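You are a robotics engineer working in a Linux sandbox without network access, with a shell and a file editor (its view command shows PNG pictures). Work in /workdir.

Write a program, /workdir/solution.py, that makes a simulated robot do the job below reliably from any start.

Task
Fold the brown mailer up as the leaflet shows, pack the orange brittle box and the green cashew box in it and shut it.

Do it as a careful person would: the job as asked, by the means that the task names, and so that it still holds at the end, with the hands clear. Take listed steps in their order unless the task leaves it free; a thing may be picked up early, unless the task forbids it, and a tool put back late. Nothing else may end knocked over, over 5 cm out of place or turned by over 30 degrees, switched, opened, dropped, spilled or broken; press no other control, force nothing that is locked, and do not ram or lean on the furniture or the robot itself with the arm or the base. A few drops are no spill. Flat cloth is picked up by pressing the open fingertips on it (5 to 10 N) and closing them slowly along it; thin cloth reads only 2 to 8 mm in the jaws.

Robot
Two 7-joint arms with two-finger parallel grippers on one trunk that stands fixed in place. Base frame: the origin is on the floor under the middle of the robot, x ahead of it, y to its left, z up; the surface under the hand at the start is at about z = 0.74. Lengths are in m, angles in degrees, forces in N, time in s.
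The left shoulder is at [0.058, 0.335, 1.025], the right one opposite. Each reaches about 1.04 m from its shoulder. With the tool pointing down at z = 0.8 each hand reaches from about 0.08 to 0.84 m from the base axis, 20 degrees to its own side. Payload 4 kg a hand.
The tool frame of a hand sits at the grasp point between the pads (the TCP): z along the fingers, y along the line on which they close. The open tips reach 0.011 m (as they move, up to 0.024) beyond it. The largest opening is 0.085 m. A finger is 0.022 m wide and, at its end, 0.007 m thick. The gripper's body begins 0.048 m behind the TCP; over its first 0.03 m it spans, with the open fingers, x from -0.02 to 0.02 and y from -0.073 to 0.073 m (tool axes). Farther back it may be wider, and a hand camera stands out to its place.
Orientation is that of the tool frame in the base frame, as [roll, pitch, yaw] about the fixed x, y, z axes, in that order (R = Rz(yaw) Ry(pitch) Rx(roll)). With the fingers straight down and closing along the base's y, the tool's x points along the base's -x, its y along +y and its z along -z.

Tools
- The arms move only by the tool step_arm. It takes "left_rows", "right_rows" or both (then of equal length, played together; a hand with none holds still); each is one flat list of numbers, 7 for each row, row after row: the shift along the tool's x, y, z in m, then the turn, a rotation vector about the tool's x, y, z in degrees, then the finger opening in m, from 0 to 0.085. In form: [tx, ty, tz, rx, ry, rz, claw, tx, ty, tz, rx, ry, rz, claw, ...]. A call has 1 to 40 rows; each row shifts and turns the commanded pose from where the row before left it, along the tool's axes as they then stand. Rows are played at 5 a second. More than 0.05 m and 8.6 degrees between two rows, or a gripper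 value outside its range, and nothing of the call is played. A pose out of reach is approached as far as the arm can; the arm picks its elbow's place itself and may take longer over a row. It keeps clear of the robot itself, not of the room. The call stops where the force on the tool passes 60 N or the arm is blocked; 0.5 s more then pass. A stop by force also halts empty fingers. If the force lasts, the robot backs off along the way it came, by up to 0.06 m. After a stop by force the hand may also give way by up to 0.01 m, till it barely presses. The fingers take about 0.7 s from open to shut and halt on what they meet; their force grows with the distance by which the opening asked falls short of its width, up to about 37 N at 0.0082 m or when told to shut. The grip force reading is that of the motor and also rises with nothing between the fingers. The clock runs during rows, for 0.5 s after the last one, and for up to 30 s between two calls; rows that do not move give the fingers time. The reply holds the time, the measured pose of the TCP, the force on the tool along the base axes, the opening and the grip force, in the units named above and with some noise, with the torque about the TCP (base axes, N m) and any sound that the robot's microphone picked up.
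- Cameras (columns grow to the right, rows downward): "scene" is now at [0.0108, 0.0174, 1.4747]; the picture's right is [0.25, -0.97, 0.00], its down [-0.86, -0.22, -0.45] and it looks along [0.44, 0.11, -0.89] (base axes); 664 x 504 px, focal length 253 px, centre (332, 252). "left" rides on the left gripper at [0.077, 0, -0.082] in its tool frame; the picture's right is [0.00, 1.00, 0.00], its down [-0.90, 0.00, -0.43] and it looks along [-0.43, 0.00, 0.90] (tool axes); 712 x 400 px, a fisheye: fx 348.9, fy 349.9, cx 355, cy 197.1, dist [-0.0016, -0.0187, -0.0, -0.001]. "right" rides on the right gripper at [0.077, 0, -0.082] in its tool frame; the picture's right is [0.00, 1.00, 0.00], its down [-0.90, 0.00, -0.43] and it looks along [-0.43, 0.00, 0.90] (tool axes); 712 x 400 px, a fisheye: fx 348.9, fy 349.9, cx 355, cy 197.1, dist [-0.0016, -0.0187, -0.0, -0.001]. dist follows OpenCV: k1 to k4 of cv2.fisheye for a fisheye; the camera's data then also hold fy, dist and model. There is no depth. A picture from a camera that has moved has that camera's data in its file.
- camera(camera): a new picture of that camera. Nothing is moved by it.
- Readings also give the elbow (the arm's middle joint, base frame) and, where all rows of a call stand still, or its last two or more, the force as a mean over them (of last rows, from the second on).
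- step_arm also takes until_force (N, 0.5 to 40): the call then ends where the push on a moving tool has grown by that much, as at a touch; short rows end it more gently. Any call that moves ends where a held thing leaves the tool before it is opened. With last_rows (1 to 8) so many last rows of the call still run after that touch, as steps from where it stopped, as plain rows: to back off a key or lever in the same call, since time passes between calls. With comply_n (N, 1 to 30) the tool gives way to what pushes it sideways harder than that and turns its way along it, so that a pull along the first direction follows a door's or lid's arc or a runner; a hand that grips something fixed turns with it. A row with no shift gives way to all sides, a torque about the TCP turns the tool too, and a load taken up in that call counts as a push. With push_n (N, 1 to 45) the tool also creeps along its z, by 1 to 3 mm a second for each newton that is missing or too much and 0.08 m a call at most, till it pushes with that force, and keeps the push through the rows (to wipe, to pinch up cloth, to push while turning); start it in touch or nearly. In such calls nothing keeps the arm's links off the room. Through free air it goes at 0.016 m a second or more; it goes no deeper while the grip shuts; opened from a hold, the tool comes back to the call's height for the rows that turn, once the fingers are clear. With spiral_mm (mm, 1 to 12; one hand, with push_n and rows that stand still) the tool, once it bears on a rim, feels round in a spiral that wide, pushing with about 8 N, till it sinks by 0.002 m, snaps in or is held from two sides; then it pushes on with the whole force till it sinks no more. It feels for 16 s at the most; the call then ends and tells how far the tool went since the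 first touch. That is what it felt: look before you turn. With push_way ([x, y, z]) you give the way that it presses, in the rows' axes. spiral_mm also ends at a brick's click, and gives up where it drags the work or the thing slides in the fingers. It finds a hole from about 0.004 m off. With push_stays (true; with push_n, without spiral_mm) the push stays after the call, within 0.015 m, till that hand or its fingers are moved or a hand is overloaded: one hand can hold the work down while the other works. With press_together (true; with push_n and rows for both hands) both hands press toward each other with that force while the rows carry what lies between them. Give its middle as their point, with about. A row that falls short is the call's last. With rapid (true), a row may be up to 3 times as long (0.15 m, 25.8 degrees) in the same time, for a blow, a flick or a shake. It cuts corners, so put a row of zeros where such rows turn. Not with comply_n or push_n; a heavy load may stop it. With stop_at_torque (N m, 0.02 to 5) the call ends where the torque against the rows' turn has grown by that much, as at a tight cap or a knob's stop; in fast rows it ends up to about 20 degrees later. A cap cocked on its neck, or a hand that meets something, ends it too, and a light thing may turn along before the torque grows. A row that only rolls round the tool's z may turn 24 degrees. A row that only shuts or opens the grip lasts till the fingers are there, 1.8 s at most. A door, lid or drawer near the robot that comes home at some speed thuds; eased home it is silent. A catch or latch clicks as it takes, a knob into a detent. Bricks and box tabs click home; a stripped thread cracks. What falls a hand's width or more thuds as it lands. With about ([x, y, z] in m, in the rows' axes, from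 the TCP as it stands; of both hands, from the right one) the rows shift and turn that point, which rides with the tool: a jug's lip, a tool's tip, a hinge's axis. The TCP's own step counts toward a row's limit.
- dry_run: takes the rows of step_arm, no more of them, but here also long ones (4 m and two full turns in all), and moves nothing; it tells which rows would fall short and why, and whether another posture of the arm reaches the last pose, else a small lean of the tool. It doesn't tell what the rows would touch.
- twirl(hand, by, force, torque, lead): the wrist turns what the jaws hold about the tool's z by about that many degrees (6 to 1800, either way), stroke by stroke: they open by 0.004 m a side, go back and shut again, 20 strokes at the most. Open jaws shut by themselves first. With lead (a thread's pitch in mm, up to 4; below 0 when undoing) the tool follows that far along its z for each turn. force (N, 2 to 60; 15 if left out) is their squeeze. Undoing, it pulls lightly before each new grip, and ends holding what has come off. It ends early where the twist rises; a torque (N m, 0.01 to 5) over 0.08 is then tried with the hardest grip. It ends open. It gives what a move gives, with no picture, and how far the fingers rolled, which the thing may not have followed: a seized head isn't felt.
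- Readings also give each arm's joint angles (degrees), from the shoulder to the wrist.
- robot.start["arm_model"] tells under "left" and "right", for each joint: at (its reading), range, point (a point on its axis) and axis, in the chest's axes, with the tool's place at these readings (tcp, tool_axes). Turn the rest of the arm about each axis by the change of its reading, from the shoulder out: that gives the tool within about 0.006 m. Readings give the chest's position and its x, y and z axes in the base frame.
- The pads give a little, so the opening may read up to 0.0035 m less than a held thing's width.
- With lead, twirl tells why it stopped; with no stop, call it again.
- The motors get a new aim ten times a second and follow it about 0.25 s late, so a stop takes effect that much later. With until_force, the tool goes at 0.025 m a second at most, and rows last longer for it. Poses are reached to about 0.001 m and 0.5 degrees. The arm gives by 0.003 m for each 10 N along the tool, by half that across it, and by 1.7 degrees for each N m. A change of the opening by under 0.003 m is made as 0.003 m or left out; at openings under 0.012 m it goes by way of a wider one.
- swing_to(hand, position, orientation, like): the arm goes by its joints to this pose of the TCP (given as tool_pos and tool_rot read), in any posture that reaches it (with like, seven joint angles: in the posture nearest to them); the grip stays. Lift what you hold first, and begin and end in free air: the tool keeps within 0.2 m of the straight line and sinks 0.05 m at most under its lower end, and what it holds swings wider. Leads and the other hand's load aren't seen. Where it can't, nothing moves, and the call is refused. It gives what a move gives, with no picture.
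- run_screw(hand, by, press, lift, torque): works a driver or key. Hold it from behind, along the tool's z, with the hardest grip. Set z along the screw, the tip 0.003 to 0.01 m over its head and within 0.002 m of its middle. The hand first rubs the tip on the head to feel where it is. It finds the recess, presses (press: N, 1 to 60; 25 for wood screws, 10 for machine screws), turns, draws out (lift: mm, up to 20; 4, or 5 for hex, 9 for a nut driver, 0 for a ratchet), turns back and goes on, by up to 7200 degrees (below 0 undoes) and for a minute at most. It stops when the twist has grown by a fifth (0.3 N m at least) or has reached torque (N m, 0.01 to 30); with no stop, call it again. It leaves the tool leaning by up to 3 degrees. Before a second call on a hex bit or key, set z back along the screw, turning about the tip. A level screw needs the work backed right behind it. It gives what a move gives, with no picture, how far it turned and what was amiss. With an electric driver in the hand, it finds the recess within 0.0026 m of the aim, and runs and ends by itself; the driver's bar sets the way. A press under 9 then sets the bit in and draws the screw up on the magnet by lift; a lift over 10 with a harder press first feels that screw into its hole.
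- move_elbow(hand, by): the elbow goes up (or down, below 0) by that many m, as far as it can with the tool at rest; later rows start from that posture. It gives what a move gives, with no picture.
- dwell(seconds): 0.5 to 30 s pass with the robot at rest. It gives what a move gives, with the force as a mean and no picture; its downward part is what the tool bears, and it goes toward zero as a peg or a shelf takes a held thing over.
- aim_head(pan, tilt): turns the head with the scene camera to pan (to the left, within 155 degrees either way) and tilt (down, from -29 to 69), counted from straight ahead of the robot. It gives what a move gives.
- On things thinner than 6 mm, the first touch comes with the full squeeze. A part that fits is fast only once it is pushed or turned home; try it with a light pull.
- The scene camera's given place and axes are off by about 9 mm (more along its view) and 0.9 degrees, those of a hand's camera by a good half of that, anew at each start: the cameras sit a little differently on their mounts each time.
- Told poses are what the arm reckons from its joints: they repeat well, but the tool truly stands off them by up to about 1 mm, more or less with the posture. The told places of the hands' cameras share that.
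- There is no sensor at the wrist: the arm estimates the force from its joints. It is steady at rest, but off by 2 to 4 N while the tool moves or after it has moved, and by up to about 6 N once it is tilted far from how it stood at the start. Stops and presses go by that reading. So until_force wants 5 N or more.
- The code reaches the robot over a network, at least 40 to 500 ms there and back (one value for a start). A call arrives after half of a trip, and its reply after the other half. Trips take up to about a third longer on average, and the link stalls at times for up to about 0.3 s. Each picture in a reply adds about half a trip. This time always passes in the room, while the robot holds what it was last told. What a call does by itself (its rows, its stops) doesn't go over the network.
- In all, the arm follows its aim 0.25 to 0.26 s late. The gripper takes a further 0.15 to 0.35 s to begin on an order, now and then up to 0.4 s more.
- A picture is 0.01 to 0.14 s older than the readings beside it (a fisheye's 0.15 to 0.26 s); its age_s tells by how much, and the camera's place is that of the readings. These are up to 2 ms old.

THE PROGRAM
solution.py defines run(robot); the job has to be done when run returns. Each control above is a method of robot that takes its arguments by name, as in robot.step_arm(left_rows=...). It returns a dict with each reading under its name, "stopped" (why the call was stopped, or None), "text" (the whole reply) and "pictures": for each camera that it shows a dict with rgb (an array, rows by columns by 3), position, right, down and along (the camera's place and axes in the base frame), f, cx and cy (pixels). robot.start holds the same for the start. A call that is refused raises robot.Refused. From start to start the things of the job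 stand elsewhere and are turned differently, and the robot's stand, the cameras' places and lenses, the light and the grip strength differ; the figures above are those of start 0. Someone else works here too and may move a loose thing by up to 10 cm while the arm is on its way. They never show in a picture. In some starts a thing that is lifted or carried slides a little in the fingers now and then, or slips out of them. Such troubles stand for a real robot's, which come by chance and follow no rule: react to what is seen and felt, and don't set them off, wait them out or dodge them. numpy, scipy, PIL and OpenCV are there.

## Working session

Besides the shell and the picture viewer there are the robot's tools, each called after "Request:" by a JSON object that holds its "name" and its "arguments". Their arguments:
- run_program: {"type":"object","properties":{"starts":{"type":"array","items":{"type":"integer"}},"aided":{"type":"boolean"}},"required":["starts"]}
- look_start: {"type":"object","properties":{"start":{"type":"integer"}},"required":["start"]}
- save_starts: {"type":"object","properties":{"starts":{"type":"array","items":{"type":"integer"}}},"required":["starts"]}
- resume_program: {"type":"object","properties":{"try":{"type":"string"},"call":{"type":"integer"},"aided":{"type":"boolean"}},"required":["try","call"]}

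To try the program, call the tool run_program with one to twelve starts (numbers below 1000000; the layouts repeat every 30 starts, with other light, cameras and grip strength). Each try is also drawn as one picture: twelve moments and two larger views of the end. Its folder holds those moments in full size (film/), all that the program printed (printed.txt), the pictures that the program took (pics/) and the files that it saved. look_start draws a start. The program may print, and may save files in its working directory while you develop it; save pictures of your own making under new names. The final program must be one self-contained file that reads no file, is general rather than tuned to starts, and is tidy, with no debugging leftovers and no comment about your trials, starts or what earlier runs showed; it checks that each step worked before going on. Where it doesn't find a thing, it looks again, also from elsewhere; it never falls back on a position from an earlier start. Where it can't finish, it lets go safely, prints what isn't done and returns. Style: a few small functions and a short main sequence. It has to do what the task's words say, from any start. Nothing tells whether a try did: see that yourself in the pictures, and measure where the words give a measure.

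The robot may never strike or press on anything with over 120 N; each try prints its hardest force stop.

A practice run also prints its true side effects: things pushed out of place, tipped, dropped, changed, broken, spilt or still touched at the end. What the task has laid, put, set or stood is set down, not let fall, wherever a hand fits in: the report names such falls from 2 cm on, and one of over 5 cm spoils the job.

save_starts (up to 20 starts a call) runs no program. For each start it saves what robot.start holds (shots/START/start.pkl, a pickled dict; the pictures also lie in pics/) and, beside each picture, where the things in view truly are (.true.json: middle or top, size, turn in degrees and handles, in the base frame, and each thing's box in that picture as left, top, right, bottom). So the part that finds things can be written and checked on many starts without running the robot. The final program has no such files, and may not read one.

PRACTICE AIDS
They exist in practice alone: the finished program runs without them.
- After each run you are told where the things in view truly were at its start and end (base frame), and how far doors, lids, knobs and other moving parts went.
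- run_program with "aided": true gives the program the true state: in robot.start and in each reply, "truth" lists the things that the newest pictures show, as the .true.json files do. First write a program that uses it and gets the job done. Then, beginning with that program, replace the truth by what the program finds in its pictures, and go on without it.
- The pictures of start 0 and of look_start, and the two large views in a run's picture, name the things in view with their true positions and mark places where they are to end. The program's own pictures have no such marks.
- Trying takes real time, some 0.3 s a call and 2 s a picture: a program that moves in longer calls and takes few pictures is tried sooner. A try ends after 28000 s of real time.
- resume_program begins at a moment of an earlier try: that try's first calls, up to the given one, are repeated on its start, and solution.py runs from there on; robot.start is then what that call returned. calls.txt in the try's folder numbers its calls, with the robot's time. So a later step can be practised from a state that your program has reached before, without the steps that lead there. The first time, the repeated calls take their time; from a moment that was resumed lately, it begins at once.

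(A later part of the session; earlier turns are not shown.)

```bash
cd /workdir && cat build.sh && wc -l src/*.py && cat src/d_steps.py
```

```text
#!/bin/bash
# ./build.sh            final
# ./build.sh dbg [LAST|-] [RUNDIR FIRST]
cd /workdir
cat src/[a-y]_*.py > solution.py
if [ "$1" = dbg ]; then
  cat src/z_dbg.py >> solution.py
  python3 - "$2" "$3" "$4" >> solution.py <<'P'
import sys,pickle
last,run,first=sys.argv[1:4]
print('LAST =',repr(last if last not in ('','-') else None)); print('FIRST =',repr(first or None))
if first:
    s=pickle.load(open(f'runs/{run}/states.pkl','rb'))[first]; print('STATE =',repr(s)); print('resume at call',s['call'],file=sys.stderr)
P
fi
python3 smoke.py | tail -3
  139 src/a_model.py
  138 src/b_vision.py
  172 src/c_rig.py
  308 src/d_steps.py
  123 src/e_pack.py
   76 src/f_main.py
  110 src/z_dbg.py
 1066 total


# ---------------------------------------------------------------- finding and squaring up the mailer

def find_mailer(rig, views, guesses):
    """The best fit among the guessed fold angles: near the last known place or, failing that, anywhere."""
    def best(frame):
        fits = [fit(views, 'brown', mailer_shape, frame, angles, not rig.calibrated) for angles in guesses]
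        return max(fits, key=lambda f: f[0] + 0.02 * (f is fits[0]))
    found = best(rig.box) if rig.calibrated else (0,)
    if found[0] < 0.75:
        frame = search(views[0], 'brown', mailer_shape, rig.box, guesses[0], range(0, 360, 5))
        found = max(found, best(frame), key=lambda f: f[0])
    return found


def look(rig, change=()):
    """Find the mailer's place and fold angles; it may have taken on the angles in `change`, fully or in part."""
    guesses = [{**rig.angles, **{panel: np.interp(share, [0, 1], [rig.angles.get(panel, 0), change[panel]])
                                 for panel in change}} for share in ((1, 0.55, 0) if change else (1,))]
    for tip in ((185, -50, 140), (185, -110, 200), (240, -80, 250)):
        park(rig, *rig.hands, tip=tip)
        share, box, angles = find_mailer(rig, rig.views('scene', 'left', 'right'), guesses)
        if share > 0.5:
            rig.box, rig.angles = box, angles
            return raise_elbow(rig)
    raise Trouble('the mailer was not found')


def drag(rig, place):
    """Slide the blank under two fingertips toward a place; a long turn is made in strokes, clear of the table's edges."""
    box, middle, turn = rig.box, np.array([0, 65, 0]), rig.box.turn_to(place)
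    hub = place.point([0, 65 if abs(turn) < 35 else 35, 0])
    shift = hub - box.point(middle)
    if abs(turn) >= 35:
        turn = np.clip(turn, -45, 45) * (np.linalg.norm(shift) < 0.04)
    leftward = rot('z', box.yaw + turn / 2)[1, :2]
    pair = max([(148, 0), (-148, 0)], [(-148, 0), (148, 0)], [(0, 185), (0, -85)], [(0, -85), (0, 185)],
               key=lambda p: leftward @ np.subtract(*p))

    def fingers(t, z):
        frame = Frame(*(box.point(middle) + t * shift)[:2], box.yaw + t * turn)
        return {hand: (frame.point([*p, z] - middle) - R[:, 2] * reach(0), R, 0.0)
                for hand, p, R in zip(rig.hands, pair, (tool(180, 90, 8), DOWN))}
    rig.play({hand: hand.route(pose, 120) for hand, pose in fingers(0, 20).items()}, step=0.045)
    way = [fingers(0, -2)] + [fingers(t, -2) for t in np.linspace(0, 1.15, 8)] + [fingers(1.15, 20)]
    rig.play({hand: [poses[hand] for poses in way] for hand in rig.hands}, step=0.015)


def pinch_front(H):
    """Take the standing front wall between the fingers."""
    H.go(H.at([-5, -85, 75], 0, 0, 10, 30), 150)
    H.move(*[H.at([-5, -61.5, z], 0, 0, 10, w) for z, w in [(72, 30), (35, 30)] + [(35, 0)] * 4])
    H.expect_grip(1.5, 6, 'the front wall')


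def release_front(H):
    H.move(*[H.at([-5, -61.5, z], 0, 0, 10, w) for z, w in [(35, 0)] + [(36, 30)] * 3 + [(72, 30)]],
           H.at([-5, -85, 150], 0, 0, 10, 30))


def shift_tray(rig, place):
    """Slide the tray to a place by its front wall."""
    pinch_front(rig.right)
    rig.box = place
    rig.right.move(rig.right.at([-5, -61.5, 35], 0, 0, 10), step=0.015)
    release_front(rig.right)


def bring(rig, place):
    """If the mailer is not near the place, slide it there."""
    if not rig.box.near(place, 22, 6):
        for _ in range(14):
            (shift_tray if rig.locked else drag)(rig, place)
            look(rig)
            if rig.box.near(place, 10, 2.5):
                return
        raise Trouble('the mailer would not slide into place')


def calibrate(rig):
    """Correct the cameras' mounts from pictures of the flat blank that are taken from opposite sides."""
    park(rig, *rig.hands)
    views = rig.views('scene', 'left', 'right')
    park(rig, *rig.hands, tip=(135, 120, 150), cam=90, lean=0)
    views += rig.views('left', 'right')
    rig.calibrated = fit(views, 'brown', mailer_shape, rig.box, {}, calibrate=True)[0] > 0.7


# ---------------------------------------------------------------- folding; A is the hand that acts, H the one that holds

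def hold(H, u, v, depth, to, lean, height=120):
    """Press the shut fingertips on the card, aiming `depth` mm into it."""
    H.go(H.at([u, v, 25], 270, to, lean), height)
    H.move(H.at([u, v, CARD - depth], 270, to, lean))


def crease(A, pose_at, angles, back):
    """Push a panel through the angles, keep it there till the crease sets, and leave it by the angles in `back`."""
    A.move(*map(pose_at, angles))
    A.rig.do('dwell', seconds=10)
    A.move(*map(pose_at, back))


def lift_wall(A, H, wall):
    """Peel up an ear of the back or the front wall, lift the wall by it, and flatten the ear again."""
    e, ear = (1 if wall == 'back' else -1), f'right {wall} ear'
    cam, top = 180 - 90 * e, 56 + 6 * e

    def pad(u, z, lean=8):
        return A.at([u, 92 * e, z], cam, 0, lean, 50, e)

    def grip(a, w=0, out=0):
        tip = rot('x', e * a) @ [119 + out, 30 * e, 19 + out] + [0, 61.5 * e, CARD / 2]
        return A.at(tip, cam, 0, 45, w, spin=e * a)

    def press(a):
        return A.touch(*spot(ear, 150, 78 * e, {ear: a, wall: 23}, face=1), cam, 0, 20)
    hold(H, 20, 32 * e, 17, -5 - 10 * e, 42)
    A.go(pad(169, 15), 150)
    A.move(pad(169, -1.5), pad(152, -1.5), step=0.004)
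    A.move(*[pad(92 + 60 * cs(a)[0], 60 * cs(a)[1] - 0.5) for a in (5, 10, 20, 30, 40, 50, 58)])
    A.move(pad(150, 50), pad(175, 42, 20), pad(175, 10, 45), pad(128, 10, 45))
    A.move(grip(0, 24), grip(0, 12), *[grip(0)] * 3)
    A.expect_grip(1.5, 6, f'the {wall} ear')
    A.move(*map(grip, np.linspace(0, top, 8)))
    A.move(*map(grip, np.linspace(top, top / 2, 4)), *[grip(top / 2, 30)] * 2, grip(top / 2, 30, 35))
    A.move(A.at([150, 75 * e, 75], cam, 0, 20), press(40), press(15), press(-7))
    A.move(press(50))


def fold_back_wall(A, H):
    """Reach under the lifted lid and push the back wall over, first by the lid and then by the wall itself."""
    def at(a, u=130):
        place = spot('back', np.interp(a, [82, 92], [u, 10]), np.interp(a, [82, 92], [200, 116]), {'back': a})
        return A.touch(*place, 90, np.interp(a, [50, 82, 92], [0, 20, 70]), np.interp(a, [82, 92, 120], [50, 30, 15]),
                       gap=np.interp(a, [20, 80], [14, 0]))
    hold(H, 55, -92, 12, -45, 45, height=80)
    A.go(at(20, 185), 130)
    crease(A, at, np.r_[20:82:5, 82:92:1.7, 92:140:2.6], (120, 100, 92))
    A.move(A.at([10, 135, 60], 90, 70, 25), A.at([220, 130, 80], 90, 40, 25))


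def fold_front_wall(A, H):
    """Push the lifted front wall over by its upper edge."""
    def at(a):
        r, below = np.interp(a, [80, 100, 125, 140], [63, 56, 56, 51]), np.interp(a, [20, 80, 100], [12, 14, -3])
        return A.at([30, np.interp(a, [50, 90], [-68, -71]) - r * cs(a)[0], 1.4 + r * cs(a)[1] - below], 270, 0, np.interp(a, [20, 90], [0, 25]))
    hold(H, 15, 11, 20, 0, 28)
    A.go(A.at([30, -142, 5]), 120)
    crease(A, at, np.r_[14:90:8, 90:142:3], (100, 60))


def fold_ear(A, wall):
    e, ear = (1 if wall == 'back' else -1), f'right {wall} ear'

    def at(a, out=47):
        to = np.interp(a, [0, 45, 145], [-25, -10, -15] if e > 0 else [-30, 0, 25])
        lean = np.interp(a, [90, 145], [43, 35]) if e > 0 else 28
        return A.touch(*spot(ear, 100 + out, 77 * e, {ear: a, wall: 77}), 270, to, lean)
    A.go(at(-15, 60 + 10 * e), 110)
    crease(A, at, np.linspace(-15, 150, 20), (130, 110, 90, 70))
    A.move(at(60, 60))


def fold_ears(A, H):
    """Push in the two ears on A's side."""
    hold(H, 20, 0, 10, 0, 15)
    fold_ear(A, 'back')
    fold_ear(A, 'front')


def under_side(A, outer, roll, w=0):
    """A fingertip on the outside of the inner side wall, which is rolled over the outer one by `roll` degrees."""
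    top = min(roll - 10, 90)
    place, normal = spot('right inner', 218, 0, {'right outer': outer, 'right top': top, 'right inner': roll - top})
    lean = np.interp(outer, [30, 85], [30, 0])
    out = np.array([cs(lean)[0], 0, -cs(lean)[1]])
    return A.at(place + 4.5 * (normal * abs(normal @ out) + out), 270, 0, lean, w, 1)


def lift_side(A, H):
    """Peel up the free edge of the side flap, get under it and raise the flap."""
    def pad(u, z):
        return A.at([u, 0, z], 270, 0, 8, 50, -1)
    arc = [(np.interp(a, [25, 45], [66, 63]), *cs(a)) for a in (5, 10, 20, 25, 30, 35, 40, 45, 50, 55)]
    hold(H, 18, 0, 11, 0, 3)
    A.go(pad(245, 15), 150)
    raise_elbow(A.rig)
    A.move(pad(245, -1.5), pad(230, -1.5), step=0.004)
    A.move(*[pad(164 + r * c, r * s - 0.5) for r, c, s in arc])
    A.move(pad(225, 55), pad(270, 55), A.at([255, 0, 40], 270, 0, 30), A.at([255, 0, 8], 270, 0, 30))
    A.move(*[under_side(A, a, 25) for a in (*range(0, 91, 10), 70, 50, 30, 15)], A.at([250, 0, 50], 270, 0, 30))


def pinch_ears(H):
    """Press on the two ears on H's side and draw them together, which stands the front and back walls upright."""
    def at(z, w):
        return H.at([100, 0, z], 180, w=w)
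    H.go(at(80, 85), 110)
    H.move(at(68, 85), at(59, 85), step=0.004)
    H.move(*[at(np.interp(w, [53, 85], [49, 58]), w) for w in (*range(81, 52, -4), 53, 53)])


def pinch_side(H):
    """Take the finished side wall on H's side between the fingers."""
    H.go(H.at([100, 0, 85], w=35), 100)
    H.move(H.at([100, 0, 45], w=35), *[H.at([100, 0, 45], w=6)] * 3, H.at([100, 0, 41], w=6))
    H.expect_grip(7, 16, 'the side wall')


def roll_side(A):
    """Roll the inner side wall over the ears, squeeze it to the outer one and press down till its tabs click home."""
    def at(u, z, w, side=0):
        return A.at([u, 30, z], 270, 270, 33, w, side)

    def press(*poses, **options):
        A.rig.heard = ''
        A.move(*poses, **options)
        if 'click' in A.rig.heard:
            A.rig.locked.add(A)
    lean_in(A, A.at([255, 0, 130], 270, 0, 30))
    A.move(A.at([255, 0, 8], 270, 0, 30))
    A.move(*[under_side(A, a, 30) for a in range(0, 91, 10)], *[under_side(A, 90, 30, w) for w in (15, 30, 45, 60, 75, 75)])
    A.move(*[under_side(A, 90, roll, 75) for roll in np.linspace(30, 135, 15)])
    A.move(at(66, 33, 75, 1), at(70, 27, 65, 1), *[at(74, 27, w, 1) for w in (55, 45, 37, 32, 32)])
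    press(*[at(105, 22, w, -1) for w in (26, 22, 18, 14, 8.3, 8.3, 8.3)])
    press(at(97, -5, 8.3), step=0.003)
    for squeeze in (6, 6, 3, 0):
        press(*[at(97, -7, 14)] * 5)
        if A in A.rig.locked:
            break
        press(*[at(97, -6, squeeze)] * 5)
    A.move(at(99, 10, 14), at(100, 20, 25), *[at(100, 24, 40)] * 2, at(100, 90, 40))


def fold_side(A, H):
    """Fold the double wall on A's side; H steadies the other side by its ears or, once that is done, by its wall."""
    if A.name == 'right':
        pinch_ears(H)
        roll_side(A)
        H.move(H.at([100, -4, 64], 180, w=53), H.at([100, -15, 90], 180, w=53))
    else:
        pinch_side(H)
        roll_side(A)
        H.move(*[H.at([100, 0, 46], w=35)] * 3, H.at([100, 0, 85], w=35))


def fold_flap(A, H):
    """Fold the tuck flap forward while H holds the standing lid by a wing."""
    def wing(z, w, v=61.5):
        return H.at([130, v, z], 0, 0, 15, w)

    def at(a):
        return A.touch(*spot('flap', -76, 289, {'flap': a, 'back': 90}), 270, 0, 28)
    H.go(wing(185, 40), 200)
    H.move(wing(135, 40), *[wing(135, 0)] * 4)
    H.expect_grip(1.5, 6, 'the wing')
    A.go(at(-20), 275)
    crease(A, at, np.r_[-20:90:9, 90:135:4], (120, 100, 80, 55))
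    A.move(A.at([100, 0, 215], 270, 0, 28), A.at([185, -50, 215], 270, 0, 10))
    H.move(*[wing(136, 40)] * 3, wing(190, 40), wing(190, 40, -50))


def fold_wing(A, H):
    """Fold the wing on A's side forward while H holds the front wall."""
    def at(a, out=45):
        return A.touch(*spot('right wing', 91.8 + out, 185, {'right wing': a, 'back': 90}), 180,
                       np.interp(a, [0, 60, 140], [-8, -5, -25]), np.interp(a, [90, 150], [50, 56]))
    pinch_front(H)
    H.move(H.at([-5, -61.5, 29], 0, 0, 10))
    lean_in(A, at(20, 95))
    A.move(at(-20, 85), at(-20))
    crease(A, at, np.r_[-20:145:9, 145:164:3], (120, 100, 80, 55))
    A.move(at(55, 70))
    release_front(H)


def fork(A, lid, back, w, tilt=50):
    """The open hand astride the lid's front corner, its rear fingertip on the lid `back` mm from the corner."""
    place, _ = spot('lid', -40, 244 - back, {'lid': lid, 'back': 90})
    return A.at(place, 0, 270, lid - tilt, w, -1)


def shut_lid(A, H):
    """Swing the lid down with one finger while the other bends the flap in behind the front wall."""
    def tuck(lid, flap):
        back, (c, s), (c2, s2) = np.interp(flap, [75, 116], [40, 55]), cs(50), cs(50 + flap)
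        return fork(A, lid, back, back * (s - c * s2 / c2) + 3.5)
    H.go(H.at([140, 0, 80], 0, 0, 30), 110)
    H.move(H.at([108, 0, 75], 0, 0, 30), H.at([108, 0, 51], 0, 0, 30))
    behind = min(A.rig.angles.get('lid', 0), 50) - 7
    A.go(fork(A, behind, 38, 85, tilt=behind), 250)
    A.move(*[fork(A, lid, 40, 85, tilt=lid) for lid in np.linspace(behind + 7, 48, 13)])
    A.move(*[tuck(50, flap) for flap in (75, 85, 95, 105, 110, 116, 116, 116)])
    A.move(*[tuck(lid, 116) for lid in (54, 58, 62, 66, 69)])
    A.move(*[fork(A, 69, 55, w) for w in range(58, 86, 3)])
    A.move(*[fork(A, lid, 55, 85, tilt=lid - 19) for lid in range(72, 94, 3)])
    A.move(A.at([-40, -20, 110], 0, w=85, side=-1), A.at([0, -48, 110], 0))
    H.move(H.at([108, 0, 75], 0, 0, 30), H.at([185, -50, 140], 0, 0, 10))


def press_lid(A):
    """Press the lid home lightly by the middle of its front edge."""
    A.go(A.at([0, -48, 85], 0), 110)
    A.move(A.at([0, -48, 60], 0), step=0.005)
    A.rig.do('dwell', seconds=10)
    A.move(A.at([0, -48, 66], 0), step=0.001)
```

```bash
cd /workdir && cat src/c_rig.py src/f_main.py
```

```text
# ---------------------------------------------------------------- motion

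# Where the mailer lies for the front and back walls, for the right side wall, and for the rest.
WORK, SIDE, TRAY = Frame(0.45, -0.23, -90), Frame(0.487, -0.22, -90), Frame(0.435, -0.22, -90)
PARK = Frame(0.46, -0.225, -90)


def between(a, b, t):
    """The pose at the share t of the way from a to b."""
    turn = Rot.from_matrix(a[1].T @ b[1]).as_rotvec()
    return a[0] + t * (b[0] - a[0]), a[1] @ Rot.from_rotvec(t * turn).as_matrix(), a[2] + t * (b[2] - a[2])


def apart(a, b):
    """The distance (m) and the angle (degrees) between two poses."""
    return np.array([np.linalg.norm(b[0] - a[0]), np.degrees(Rot.from_matrix(a[1].T @ b[1]).magnitude())])


def split(paths, step):
    """Cut the hands' paths into rows that the arms can play: for each row, a pose for each hand."""
    rows = [{hand: hand.aim for hand in paths}]
    for i in range(max(map(len, paths.values()))):
        legs = {hand: (rows[-1][hand], path[min(i, len(path) - 1)]) for hand, path in paths.items()}
        count = max(int(np.ceil((apart(*leg) / [step, 8.4]).max())) for leg in legs.values())
        for t in np.linspace(0, 1, max(count, 1) + 1)[1:]:
            rows.append({hand: between(*leg, t) for hand, leg in legs.items()})
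    return rows[1:]


class Hand:
    """One hand. Places (mm) and bearings are given as for the right hand; the left hand mirrors them."""

    def __init__(self, rig, name, sign):
        self.rig, self.name, self.sign = rig, name, sign
        self.aim = self.measured()

    def read(self, what):
        return np.array(self.rig.last[f'{self.name}_{what}'])

    def measured(self):
        return self.read('tool_pos'), rot('xyz', self.read('tool_rot')), min(float(self.read('width')), 0.085)

    def tip(self):
        """Where the fingertips are on the mailer."""
        p, R, w = self.measured()
        return self.rig.box.local(p + R[:, 2] * reach(w))

    def at(self, tip, cam=270, to=0, lean=0, w=0, side=0, spin=0, frame=None):
        """The pose with the tip at `tip`; see tool and Frame.pose. `spin` then turns it about the u axis."""
        if self.sign < 0:
            cam, to = 180 - cam, 180 - to
        R = rot('x', spin) @ tool(cam, to, lean)
        return (frame or self.rig.box).pose(np.multiply(tip, [self.sign, 1, 1]), R, w / 1000, self.sign * side)

    def touch(self, place, normal, cam, to, lean, gap=0):
        """The pose in which the shut fingertips touch a face of the card."""
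        return self.at(place + normal * (gap + np.abs(normal @ tool(cam, to, lean)) @ [11, 7, 0]), cam, to, lean)

    def row(self, pose):
        """The numbers of the row that leads from the commanded pose to this one."""
        (p, R, _), self.aim = self.aim, pose
        turn = Rot.from_matrix(R.T @ pose[1]).as_rotvec(degrees=True)
        return [float(x) for x in (*(pose[0] - p) @ R, *turn, np.clip(pose[2], 0, 0.085))]

    def bearing(self, R):
        """The camera's bearing, counted without a jump over the wrist's range of roll."""
        R = rot('z', 90) @ R
        x = Rot.align_vectors([[0, 0, -1]], [R[:, 2]])[0].apply(R[:, 0])
        return (np.degrees(np.arctan2(x[1], self.sign * x[0])) + 45) % 360 - 45

    def route(self, goal, height):
        """Up to `height` (mm), across, and down to `goal`."""
        a, b = ((np.r_[p[:2], max(p[2], TABLE + height / 1000)], R, w) for p, R, w in (self.aim, goal))
        start, end = self.bearing(a[1]), self.bearing(b[1])
        rolls = [(between(a, b, t)[0], tool(self.sign * (start + t * (end - start) - 90)), b[2]) for t in (1 / 3, 2 / 3)]
        return [a, *rolls * bool(abs(end - start) > 120), b, goal]

    def move(self, *poses, **options):
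        return self.rig.play({self: poses}, **options)

    def go(self, goal, height):
        self.move(*self.route(goal, height), step=0.045)

    def holds(self, low, high):
        return low <= 1000 * self.read('width') <= high

    def expect_grip(self, low, high, what):
        if not self.holds(low, high):
            raise Trouble(f'the {self.name} hand does not hold {what}')


class Rig:
    """The robot, and the mailer as it was last seen."""

    def __init__(self, robot):
        self.robot, self.last = robot, robot.start
        self.hands = self.left, self.right = Hand(self, 'left', -1), Hand(self, 'right', 1)
        self.mounts = {name: np.zeros(6) for name in ('scene', 'left', 'right')}
        self.box, self.angles, self.calibrated = WORK, {}, False
        self.busy, self.heard, self.locked, self.packed = [], '', set(), {}

    def do(self, control, **arguments):
        self.last = getattr(self.robot, control)(**arguments)
        self.heard += self.last.get('heard', '')

    def play(self, paths, step=0.03, **options):
        """Move hands together, each through its list of poses. Tells whether a touch ended the move."""
        rows, self.busy, jolts = split(paths, step), list(paths), 0
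        while rows:
            goals = {hand: hand.aim for hand in self.hands}
            numbers = {hand.name + '_rows': [x for row in rows[:40] for x in hand.row(row[hand])] for hand in rows[0]}
            self.do('step_arm', **numbers, **options)
            why = self.last['stopped'] or ''
            short = 'hand out of reach' in self.last['text']
            for hand in self.hands if why else rows[0] if short else ():
                hand.aim = *hand.measured()[:2], hand.aim[2]
            overloaded = 'blocked' in why or 'passed its limit' in why
            jolts += overloaded
            holder = any(f'({hand.name} hand)' in why for hand in self.hands if hand not in paths)
            if 'left the tool' in why or overloaded and holder and jolts < 3:
                rows = rows[max(int((re.findall(r'row (\d+)', why) or [len(rows[:40])])[0]) - 1, 0):]
                rows = split({hand: [row.get(hand, goals[hand]) for row in rows] for hand in self.hands}, step)
            elif short or overloaded:
                raise Trouble(why or 'a hand could not reach its place')
            elif why:
                return True
            else:
                rows = rows[40:]
        return False

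    def views(self, *cameras):
        return [View(name, self.robot.camera(camera=name)['pictures'][name], self.mounts) for name in cameras]


def park(rig, *hands, tip=(185, -50, 140), cam=270, lean=10):
    """Take hands to where they are clear of the mailer and their cameras see it."""
    rig.play({hand: hand.route(hand.at(tip, cam, 0, lean, frame=PARK), 110) for hand in hands}, step=0.045)
    for hand in hands:
        if apart(hand.aim, hand.measured())[0] > 0.0025:
            hand.aim = *hand.measured()[:2], 0.0


def raise_elbow(rig):
    """Bring the left elbow in over the arm, away from the room's side wall."""
    if rig.left.read('elbow')[1] > 0.24:
        rig.do('move_elbow', hand='left', by=0.2)


def lean_in(hand, goal):
    """Go to a pose that leans outward by stages, since the elbow swings out on the way."""
    for share in (0.4, 0.5, 1):
        hand.move(between(hand.aim, goal, share), step=0.045)
        raise_elbow(hand.rig)


def get_ready(rig):
    """Bring both arms into the posture that leaves their wrists room to roll, and aim the head at the table."""
    rig.play({hand: [(np.r_[hand.aim[0][:2], 1.09], hand.aim[1], 0.0)] for hand in rig.hands})
    for hand, y, posture in ((rig.left, 0.15, [20, 25, -10, 85, 5, 70, 150]), (rig.right, -0.25, [-20, 30, -55, 90, 28, 72, 140])):
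        hand.aim = np.array([0.44, y, 1.09]), DOWN, 0.0
        rig.do('swing_to', hand=hand.name, position=list(hand.aim[0]), orientation=[180, 0, 180], like=posture)
    rig.do('aim_head', pan=-8, tilt=57)


def let_go(rig):
    """Open the fingers a little and draw the hands back along them, the one that was moving first."""
    for hand in sorted(rig.hands, key=lambda hand: hand not in rig.busy):
        p, R, w = hand.measured()
        w = min(w + 0.012, 0.085) if w > 0.002 else 0.0
        hand.move(*[(p, R, w)] * 3, (p - 0.07 * R[:, 2], R, w))


# ---------------------------------------------------------------- the job

Step = namedtuple('Step', 'name place angles act check')


def plan(rig):
    """The steps in the leaflet's order, each with where the mailer has to lie and the fold angles that it leaves."""
    L, R = rig.hands

    def step(name, place, angles, action, *arguments, check=None):
        return Step(name, place, angles, partial(action, *arguments), check or partial(folded, rig, angles))

    def ears(A, H):
        return step(f'{A.name} ears', WORK, {f'{A.name} back ear': 88, f'{A.name} front ear': 88}, fold_ears, A, H)

    def side(A, H, place):
        outer, top, inner = (f'{A.name} {part}' for part in ('outer', 'top', 'inner'))
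        return (step(f'{A.name} side lifted', place, {outer: 20, inner: 17}, lift_side, A, H),
                step(f'{A.name} side wall', place, {outer: 90, top: 91, inner: 89, 'back': 90, 'front': 90},
                     fold_side, A, H, check=lambda: A in rig.locked and folded(rig, {outer: 90})))

    def carton(colour):
        return step(f'{colour} box', TRAY, {}, pack, rig, colour, check=lambda: colour in rig.packed)
    return [step('blank measured', WORK, {}, calibrate, rig, check=lambda: rig.calibrated),
            step('back wall lifted', WORK, {'back': 16, 'right back ear': 10}, lift_wall, R, L, 'back'),
            step('back wall', WORK, {'back': 78}, fold_back_wall, R, L),
            step('front wall lifted', WORK, {'front': 16}, lift_wall, R, L, 'front'),
            step('front wall', WORK, {'front': 78}, fold_front_wall, R, L),
            ears(R, L), ears(L, R), *side(R, L, SIDE), *side(L, R, TRAY),
            carton('orange'), carton('green'),
            step('tuck flap', TRAY, {'flap': 78}, fold_flap, R, L, check=partial(folded, rig, {'flap': 45})),
            step('right wing', TRAY, {'right wing': 91}, fold_wing, R, L),
            step('left wing', TRAY, {'left wing': 91}, fold_wing, L, R),
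            step('lid tucked in', TRAY, {'lid': 87, 'flap': 90}, shut_lid, R, L),
            step('lid pressed home', None, {'lid': 90}, press_lid, R)]


def folded(rig, angles):
    return all(rig.angles.get(panel, 0) > max(angle - 9, angle / 2) for panel, angle in angles.items())


def attempt(rig, step):
    """Do a step and look whether it worked."""
    bring(rig, step.place or rig.box)
    try:
        step.act()
    except (Trouble, rig.robot.Refused) as trouble:
        print(f'{step.name}: {trouble}')
        let_go(rig)
    look(rig, step.angles)
    return step.check()


def run(robot):
    rig = Rig(robot)
    steps, done, failures = plan(rig), 0, []
    try:
        get_ready(rig)
        look(rig)
        while done < len(steps):
            if attempt(rig, steps[done]):
                done += 1
                continue
            failures.append(done)
            if failures.count(done) == 5:
                raise Trouble(f'{steps[done].name} failed five times')
            if done and not steps[done - 1].check():
                done -= 1
        print('The mailer is folded, packed and shut.')
    except (Trouble, robot.Refused) as trouble:
        with suppress(Trouble, robot.Refused):
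            let_go(rig)
            park(rig, *rig.hands)
        print(f'Stopped: {trouble}. Not done: {", ".join(step.name for step in steps[done:])}.')
```

```bash
cd /workdir && cat src/a_model.py src/b_vision.py src/e_pack.py
```

```text
"""Fold the mailer, pack the two small boxes in it and shut it.

Places on the mailer are (u, v, z) in mm: u to the right, v toward the lid, z up from the table.
"""
import re
from collections import namedtuple
from contextlib import suppress
from functools import partial

import cv2
import numpy as np
from scipy import ndimage
from scipy.optimize import least_squares
from scipy.spatial.transform import Rotation as Rot

TABLE = 0.740
CARD = 2.7
CARTONS = {'orange': (95, 45, 18), 'green': (80, 50, 20)}
DOWN = np.diag([-1.0, 1.0, -1.0])


class Trouble(Exception):
    """A step did not work."""


# ---------------------------------------------------------------- geometry

def rot(axis, deg):
    return Rot.from_euler(axis, deg, degrees=True).as_matrix()


def cs(deg):
    return np.cos(np.radians(deg)), np.sin(np.radians(deg))


def reach(w):
    """How far the fingertips stand beyond the TCP at the opening w (both in m)."""
    return 0.011 + np.sqrt(0.0575 ** 2 - (w / 2 - 0.0057) ** 2) - 0.044


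def tool(cam, to=0, lean=0):
    """Fingers down with the camera toward the bearing `cam`; the wrist leans by `lean` toward the bearing `to`."""
    return rot('z', to) @ rot('y', lean) @ rot('z', cam - to + 180) @ DOWN


class Frame:
    """A place and a turn on the table."""

    def __init__(self, x, y, yaw):
        self.o, self.yaw, self.R = np.array([x, y, TABLE]), yaw, rot('z', yaw)

    def point(self, p):
        return self.o + np.asarray(p, float) @ self.R.T / 1000

    def local(self, point):
        return (point - self.o) @ self.R * 1000

    def turn_to(self, other):
        return (other.yaw - self.yaw + 180) % 360 - 180

    def near(self, other, mm, degrees):
        return np.linalg.norm(self.local(other.o)) < mm and abs(self.turn_to(other)) < degrees

    def pose(self, tip, R, w=0.0, side=0):
        """The tool's pose with its tip (side 0) or one pad's tip (side 1 or -1) at `tip`."""
        R = self.R @ R
        return self.point(tip) - R @ [0, side * w / 2, reach(w)], R, w


# ---------------------------------------------------------------- the mailer's blank

def blank_panels():
    """For each panel: its parent, a point and the direction of its crease, and its outline."""
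    def both_halves(half):
        return half + [(-u, v) for u, v in half[::-1]]
    panels = {
        'base': (None, None, None, both_halves([(103.3, -61.5), (103.3, 61.5)])),
        'front': ('base', (0, -61.5), (-1, 0), both_halves([(100, -61.5), (100, -124)])),
        'back': ('base', (0, 61.5), (1, 0), both_halves([(100, 61.5), (100, 124.5)])),
        'lid': ('back', (0, 124.5), (1, 0), both_halves([(92, 124.5), (92, 244)])),
        'flap': ('lid', (0, 244), (1, 0), both_halves([(88, 244), (88, 288), (83, 299), (72, 303.5)])),
    }
    ear = [(100, 64.5), (156, 64.5), (160, 68), (160, 106), (135, 120), (100, 123)]
    inner = [(173.1, 59), (236, 56), (236, 43), (239.5, 41), (239.5, 23), (236, 21)]
    for side, s in (('right', 1), ('left', -1)):
        for name, parent, outline in (
                ('back ear', 'back', ear),
                ('front ear', 'front', [(u, -v) for u, v in ear]),
                ('wing', 'lid', [(91.8, 128), (100, 128.5), (114, 135), (126, 146), (138, 162), (147, 179),
                                 (147, 220), (91.8, 238)]),
                ('outer', 'base', [(103.3, -62), (166.2, -62.5), (166.2, 62.5), (103.3, 62)]),
                ('top', side + ' outer', [(166.2, -60), (173.1, -60), (173.1, 60), (166.2, 60)]),
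                ('inner', side + ' top', inner + [(u, -v) for u, v in inner[::-1]])):
            panels[f'{side} {name}'] = (parent, (s * outline[0][0], 0), (0, -s), [(s * u, v) for u, v in outline])
    return panels


PANELS = blank_panels()


def placements(angles):
    """The turn and shift that take each panel's middle plane from the flat blank to its folded place."""
    placed = {'base': (np.eye(3), np.array([0, 0, CARD / 2]))}
    for name, (parent, point, axis, _) in PANELS.items():
        if parent:
            Q = cv2.Rodrigues(np.radians(angles.get(name, 0)) * np.array([*axis, 0.0]))[0]
            (R, t), point = placed[parent], np.array([*point, 0.0])
            placed[name] = R @ Q, R @ (point - Q @ point) + t
    return placed


def spot(panel, u, v, angles, face=-1):
    """Place and normal of the outside (face -1) or inside (face 1) of a panel at (u, v) of the flat blank."""
    R, t = placements(angles)[panel]
    return R @ [u, v, face * CARD / 2] + t, face * R[:, 2]


def rim_points(outline, low, high, pitch):
    """Points along an outline, once at each of two heights."""
    corners = np.array(outline, float)
    points = np.vstack([np.linspace(a, b, int(np.linalg.norm(b - a) / pitch) + 1, endpoint=False)
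                        for a, b in zip(corners, np.roll(corners, -1, 0))])
    return np.array([np.c_[points, np.full(len(points), z)] for z in (low, high)])


RIMS = {name: rim_points(panel[3], -CARD / 2, CARD / 2, 5) for name, panel in PANELS.items()}


def mailer_shape(frame, angles):
    """The rims of both faces of every panel, in the base frame."""
    return [frame.point(RIMS[name] @ R.T + t) for name, (R, t) in placements(angles).items()]


def carton_shape(colour, floor=0.0):
    """Like mailer_shape, for the small box of that colour lying at the height `floor`."""
    length, width, height = CARTONS[colour]
    corners = np.array([(1, -1), (1, 1), (-1, 1), (-1, -1)]) * [length / 2, width / 2]
    rims = rim_points(corners, floor, floor + height, 3)
    return lambda frame, angles: [frame.point(rims)]


# ---------------------------------------------------------------- vision

class View:
    """A picture, with the colours of its pixels counted from the table's."""

    def __init__(self, name, picture, mounts):
        self.name, self.data, self.mounts = name, picture, mounts
        self.axes = np.array([picture[key] for key in ('right', 'down', 'along')])
        rgb = cv2.GaussianBlur(picture['rgb'].astype(np.float32), (0, 0), 0.7) + 6
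        tint = np.log(rgb[..., :2] / rgb[..., 2:])
        top = table_grid(0.32, 0.75, -0.55, 0.4, 0.01)
        seen = self.sample(tint, top)[self.sample(rgb[..., 1], top) > 50]
        table = np.median(seen[seen[:, 0] < np.percentile(seen[:, 0], 20) + 0.15], 0)
        red, green = (tint - table.astype(np.float32)).transpose(2, 0, 1)
        dark = (rgb.max(2) < 0.4 * np.median(self.sample(rgb[..., 0], top))).astype(np.uint8)
        self.size, self.clear = red.shape, 1 - cv2.dilate(cv2.erode(dark, np.ones((5, 5))), np.ones((15, 15)))
        self.colours = {'brown': np.clip((red - 0.1) / 0.3, 0, 1) * (red < 1.0),
                        'orange': without_print(np.clip((red - green - 0.33) / 0.14, 0, 1)),
                        'green': without_print(np.clip((green - red - 0.06) / 0.14, 0, 1))}

    def project(self, points):
        """Pixels of base-frame points; the mount (mm, degrees) corrects the camera's told pose."""
        mount, c = self.mounts[self.name], self.data
        turn = cv2.Rodrigues(np.radians(mount[3:]))[0]
        p = (points - c['position']) @ (turn @ self.axes).T + mount[:3] / 1000
        r = np.hypot(p[..., 0], p[..., 1]) + 1e-9
        angle = np.arctan2(r, p[..., 2])
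        if c.get('model') == 'fisheye':
            angle = np.minimum(angle, 1.4)
            radius = angle * np.polyval([*c['dist'][::-1], 1], angle ** 2)
        else:
            radius = np.tan(np.minimum(angle, 1.4))
        return p[..., :2] * (radius / r)[..., None] * [c['f'], c.get('fy', c['f'])] + [c['cx'], c['cy']]

    def sample(self, image, points):
        return lookup(image, self.project(points))

    def silhouette(self, outlines):
        mask = np.zeros(self.size, np.uint8)
        for faces in outlines:
            for face in self.project(faces):
                cv2.fillPoly(mask, [np.round(face * 16).astype(np.int32)], 1, shift=4)
        return mask.astype(np.float32)

    def outline(self, outlines):
        """The rim points that stand against the background: their numbers, pixels and outward normals."""
        pixels = [self.project(faces) for faces in outlines]
        normals = []
        for faces in pixels:
            rim = faces.mean(0)
            along = np.roll(rim, -1, 0) - np.roll(rim, 1, 0)
            n = along[:, ::-1] * [1, -1] / (np.linalg.norm(along, axis=1, keepdims=True) + 1e-9)
            normals.append(n * np.sign((n * (rim - rim.mean(0))).sum()))
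        pixels, normals = np.concatenate(pixels, 1), np.vstack(normals)
        face = ((pixels[1] - pixels[0]) * normals).sum(1) > 0
        number = np.arange(len(face)) + face * len(face)
        pixels = pixels.reshape(-1, 2)[number]
        beyond = pixels[:, None] + normals[:, None] * np.c_[[2, 3.5, 5]]
        free = lookup(self.clear - self.silhouette(outlines), beyond).min(1) > 0.9
        return number[free], pixels[free], normals[free]

    def edges(self, colour, pixels, normals, span):
        """How far along each normal the colour ends, within `span` pixels; NaN where no such edge shows."""
        steps = np.arange(-span - 2.5, span + 3)
        profile = lookup(self.colours[colour], pixels[:, None] + normals[:, None] * steps[:, None], np.nan)
        windows = np.lib.stride_tricks.sliding_window_view(profile, 6, axis=1)
        drop = np.nan_to_num(windows @ [1, 1, 1, -1, -1, -1] / 3)
        best = np.argmax(drop - 0.2 * np.abs(np.arange(-span, span + 1)) / span, 1)
        window = windows[np.arange(len(best)), best]
        level = (window - window[:, 5:]) / np.maximum(window[:, :1] - window[:, 5:], 0.1)
        return np.where(drop[np.arange(len(best)), best] > 0.45, best - span + np.clip(level, 0, 1).sum(1) - 3, np.nan)


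def without_print(colour):
    """A colour's map with the holes filled that lettering leaves in it."""
    return np.maximum(colour, ndimage.binary_erosion(ndimage.binary_fill_holes(colour > 0.5), iterations=2))


def lookup(image, pixels, outside=0):
    pixels = pixels.astype(np.float32)
    if not pixels.size:
        return np.zeros(pixels.shape[:-1], np.float32)
    return cv2.remap(image, pixels[..., 0], pixels[..., 1], cv2.INTER_LINEAR, borderValue=outside)


def table_grid(x0, x1, y0, y1, pitch, z=0.0):
    x, y = np.meshgrid(np.arange(x0, x1, pitch), np.arange(y0, y1, pitch), indexing='ij')
    return np.dstack([x, y, np.full(x.shape, TABLE + z)])


def search(view, colour, shape, frame, angles, turns, height=0.0):
    """The place and turn at which the shape's silhouette best covers its colour, anywhere on the table."""
    pitch = 0.005
    grid = table_grid(-0.2, 1.3, -0.85, 0.65, pitch, height / 1000)
    seen = view.sample(2 * view.colours[colour] - 1, grid)
    spectrum, half = np.fft.rfft2(seen), np.array(seen.shape) // 2
    best = (-np.inf, frame)
    for turn in turns:
        cover = view.sample(view.silhouette(shape(Frame(*frame.o[:2], frame.yaw + turn), angles)), grid)
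        score = np.fft.fftshift(np.fft.irfft2(spectrum * np.fft.rfft2(cover).conj(), seen.shape))
        shift = np.unravel_index(score.argmax(), score.shape) - half
        if score.max() > best[0]:
            best = score.max(), Frame(*(frame.o[:2] + shift * pitch), frame.yaw + turn)
    return best[1]


def fit(views, colour, shape, frame, angles, calibrate=False):
    """Fit the place, the turn and the fold angles to the colour's edges, and on request the cameras' mounts.

    Gives the share of the outline that was found, the frame and the angles.
    """
    cameras = sorted({view.name for view in views}) if calibrate else []
    prior = np.r_[frame.o[:2] * 1000, frame.yaw, list(angles.values()), np.zeros(6 * len(cameras))]
    spread = np.r_[100, 100, 30, np.full(len(angles), 2.0), np.tile([3, 3, 3, 0.4, 0.4, 0.4], len(cameras))]

    def unpack(x):
        views[0].mounts.update(zip(cameras, x[3 + len(angles):].reshape(-1, 6)))
        return Frame(x[0] / 1000, x[1] / 1000, x[2]), dict(zip(angles, x[3:]))

    def misfit(x, matches, scale):
        points = np.concatenate(shape(*unpack(x)), 1).reshape(-1, 3)
        gaps = np.concatenate([((view.project(points[number]) - target) * normals).sum(1)
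                               for view, number, target, normals in matches])
        return np.r_[gaps / (1 + (gaps / scale) ** 2) ** 0.25, (x - prior) / spread]

    x = prior.copy()
    for span in (16, 12, 8, 5, 3, 3):
        outlines, matches, offsets = shape(*unpack(x)), [], []
        for view in views:
            number, pixels, normals = view.outline(outlines)
            offset = view.edges(colour, pixels, normals, span)
            found = ~np.isnan(offset)
            matches.append((view, number[found], (pixels + normals * offset[:, None])[found], normals[found]))
            offsets += list(offset)
        x = least_squares(misfit, x, args=(matches, span / 6), x_scale=spread, max_nfev=6).x
    return (np.abs(offsets) < 2).sum() / max(len(offsets), 30), *unpack(x)


# ---------------------------------------------------------------- packing, all with the left hand

def find_carton(rig, camera, colour, floors=(0,)):
    """The small box's frame in a new picture, or None; it lies at one of the heights in `floors`."""
    view, = rig.views(camera)
    eye, along, fits = np.array(view.data['position']), view.axes[2], []
    for floor in floors:
        shape = carton_shape(colour, floor)
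        frame = Frame(*(eye + along * (TABLE + floor / 1000 - eye[2]) / along[2])[:2], 0)
        for _ in range(2):
            frame = search(view, colour, shape, frame, {}, range(0, 180, 15), floor + CARTONS[colour][2])
        fits.append(fit([view], colour, shape, frame, {}))
    share, frame, _ = max(fits, key=lambda f: f[0])
    return frame if share > (0.5 if camera == 'scene' else 0.25) else None


def find_from_above(rig, colour, place):
    rig.left.go(rig.left.at(place), place[2])
    return find_carton(rig, 'left', colour, (1, 11, 21))


def locate_carton(rig, colour):
    """Look for a small box with the head; in or near the tray, or where the head misses it, with the left hand."""
    frame = find_carton(rig, 'scene', colour)
    if frame and not frame.near(rig.box, 200, 360):
        return frame
    for place in ((185, -20, 200), (0, -5, 150), (380, -30, 270), (520, -30, 270), (330, -130, 200)):
        frame = find_from_above(rig, colour, place)
        if frame:
            return frame
    raise Trouble(f'the {colour} box was not found')


def slide_carton(rig, frame, goal):
    """Press a fingertip on a small box and slide it toward the place `goal` (u, v), by 0.12 m at most."""
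    L, start = rig.left, rig.box.local(frame.o)[:2] * [-1, 1]
    way = np.multiply(goal, [-1, 1]) - start
    goal = start + way * min(1, 120 / (np.linalg.norm(way) + 1))
    L.go(L.at([*start, 80]), 110)
    L.move(L.at([*start, 10]), until_force=7)
    z = L.tip()[2] - 3
    L.move(L.at([*start, z]), L.at([*goal, z]), L.at([*goal, z + 10]), step=0.008)


def pick(rig, colour, frame):
    """Take a small box by its long sides, after a close look at it. Tells whether the hand has it."""
    L, width = rig.left, CARTONS[colour][1]

    def over(z, w=width + 24):
        return frame.pose([0, 0, z], tool(0), w / 1000)

    def turned(seen, least):
        return Frame(*seen.o[:2], (seen.yaw - least) % 180 + least)
    for _ in range(4):
        frame = aimed = turned(frame, 160 + 100 * frame.o[1])  # the wrist's range of roll shifts along the table
        if rig.box.local(frame.o)[0] > (-170 if frame.yaw < 205 else -255):  # no room for the hand or its camera
            return False
        L.go(over(60), 110)
        frame = turned(find_carton(rig, 'left', colour) or locate_carton(rig, colour), aimed.yaw - 90)
        if frame.near(aimed, 12, 10):
            break
    else:
        return False
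    L.move(over(58))
    if not L.move(over(6), until_force=9):
        L.move(*[over(3, width - 6)] * 4)
        if L.holds(width - 4.5, width + 3):
            return True
        L.move(*[over(6)] * 3)
    L.move(over(110))
    return False


def put(rig, colour, place):
    """Carry the held box low to the tray and set it down inside, at u = `place`."""
    L, width = rig.left, CARTONS[colour][1]

    def at(u, v, z, w=width - 6):
        return L.at([-u, v, z], w=w)

    def carry(*poses):
        L.move(*poses, step=0.045)
        L.expect_grip(width - 4.5, width + 3, f'the {colour} box any more')
    u = max(L.tip()[0], -265)
    carry(*L.route(at(u, -15, 45), 45))
    held = find_carton(rig, 'left', colour, (42, 37))
    v = 2 - np.clip(rig.box.local(held.o)[1] + 15, -25, 25) if held else 2
    carry(at(max(u, -210), v, 45), at(-170, v, 80), at(-62, v, 78), at(-22, v, 50), at(place, v, 48))
    L.move(at(place, v, 5.5), until_force=12)
    z = L.tip()[2]
    if z > 35:
        L.move(at(place, v, 85), at(place, -15, 85), at(-265, -15, 85), at(-265, -15, 30))
        L.move(at(-265, -15, 3), until_force=12)
        raise Trouble(f'the {colour} box came down on the rim')
    L.move(*[at(place, v, z, width + 7)] * 4, at(place, v, 35, width + 7))


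def push_left(L):
    """Make room for the second box."""
    L.move(L.at([0, 2, 35], w=20), *[L.at([-18, 2, 35])] * 3, *[L.at([u, 2, 8]) for u in (-18, -6, 6, 15)], L.at([10, 2, 35]))


def pack(rig, colour):
    """Put a small box in the tray, and look from above whether it lies clear of where the lid's flaps go."""
    for _ in range(4):
        if pick(rig, colour, locate_carton(rig, colour)):
            put(rig, colour, -22 if min(rig.packed.values(), default=1) > 0 else 26)
            if not rig.packed:
                push_left(rig.left)
            break
        frame = locate_carton(rig, colour)
        u = rig.box.local(frame.o)[0]
        if abs(u) < 100:
            slide_carton(rig, frame, (np.clip(u, -35, 35), 2))
            break
        slide_carton(rig, frame, (-280 if abs(u + 280) > 30 else -340, -15))
    frame = find_from_above(rig, colour, (0, -5, 150))
    if frame:
        rim = rig.box.local(carton_shape(colour)(frame, {})[0][0])[:, :2]
        if (np.abs(rim - [0, 2]) < [88, 59]).all():
            rig.packed[colour] = rim[:, 0].mean()
```

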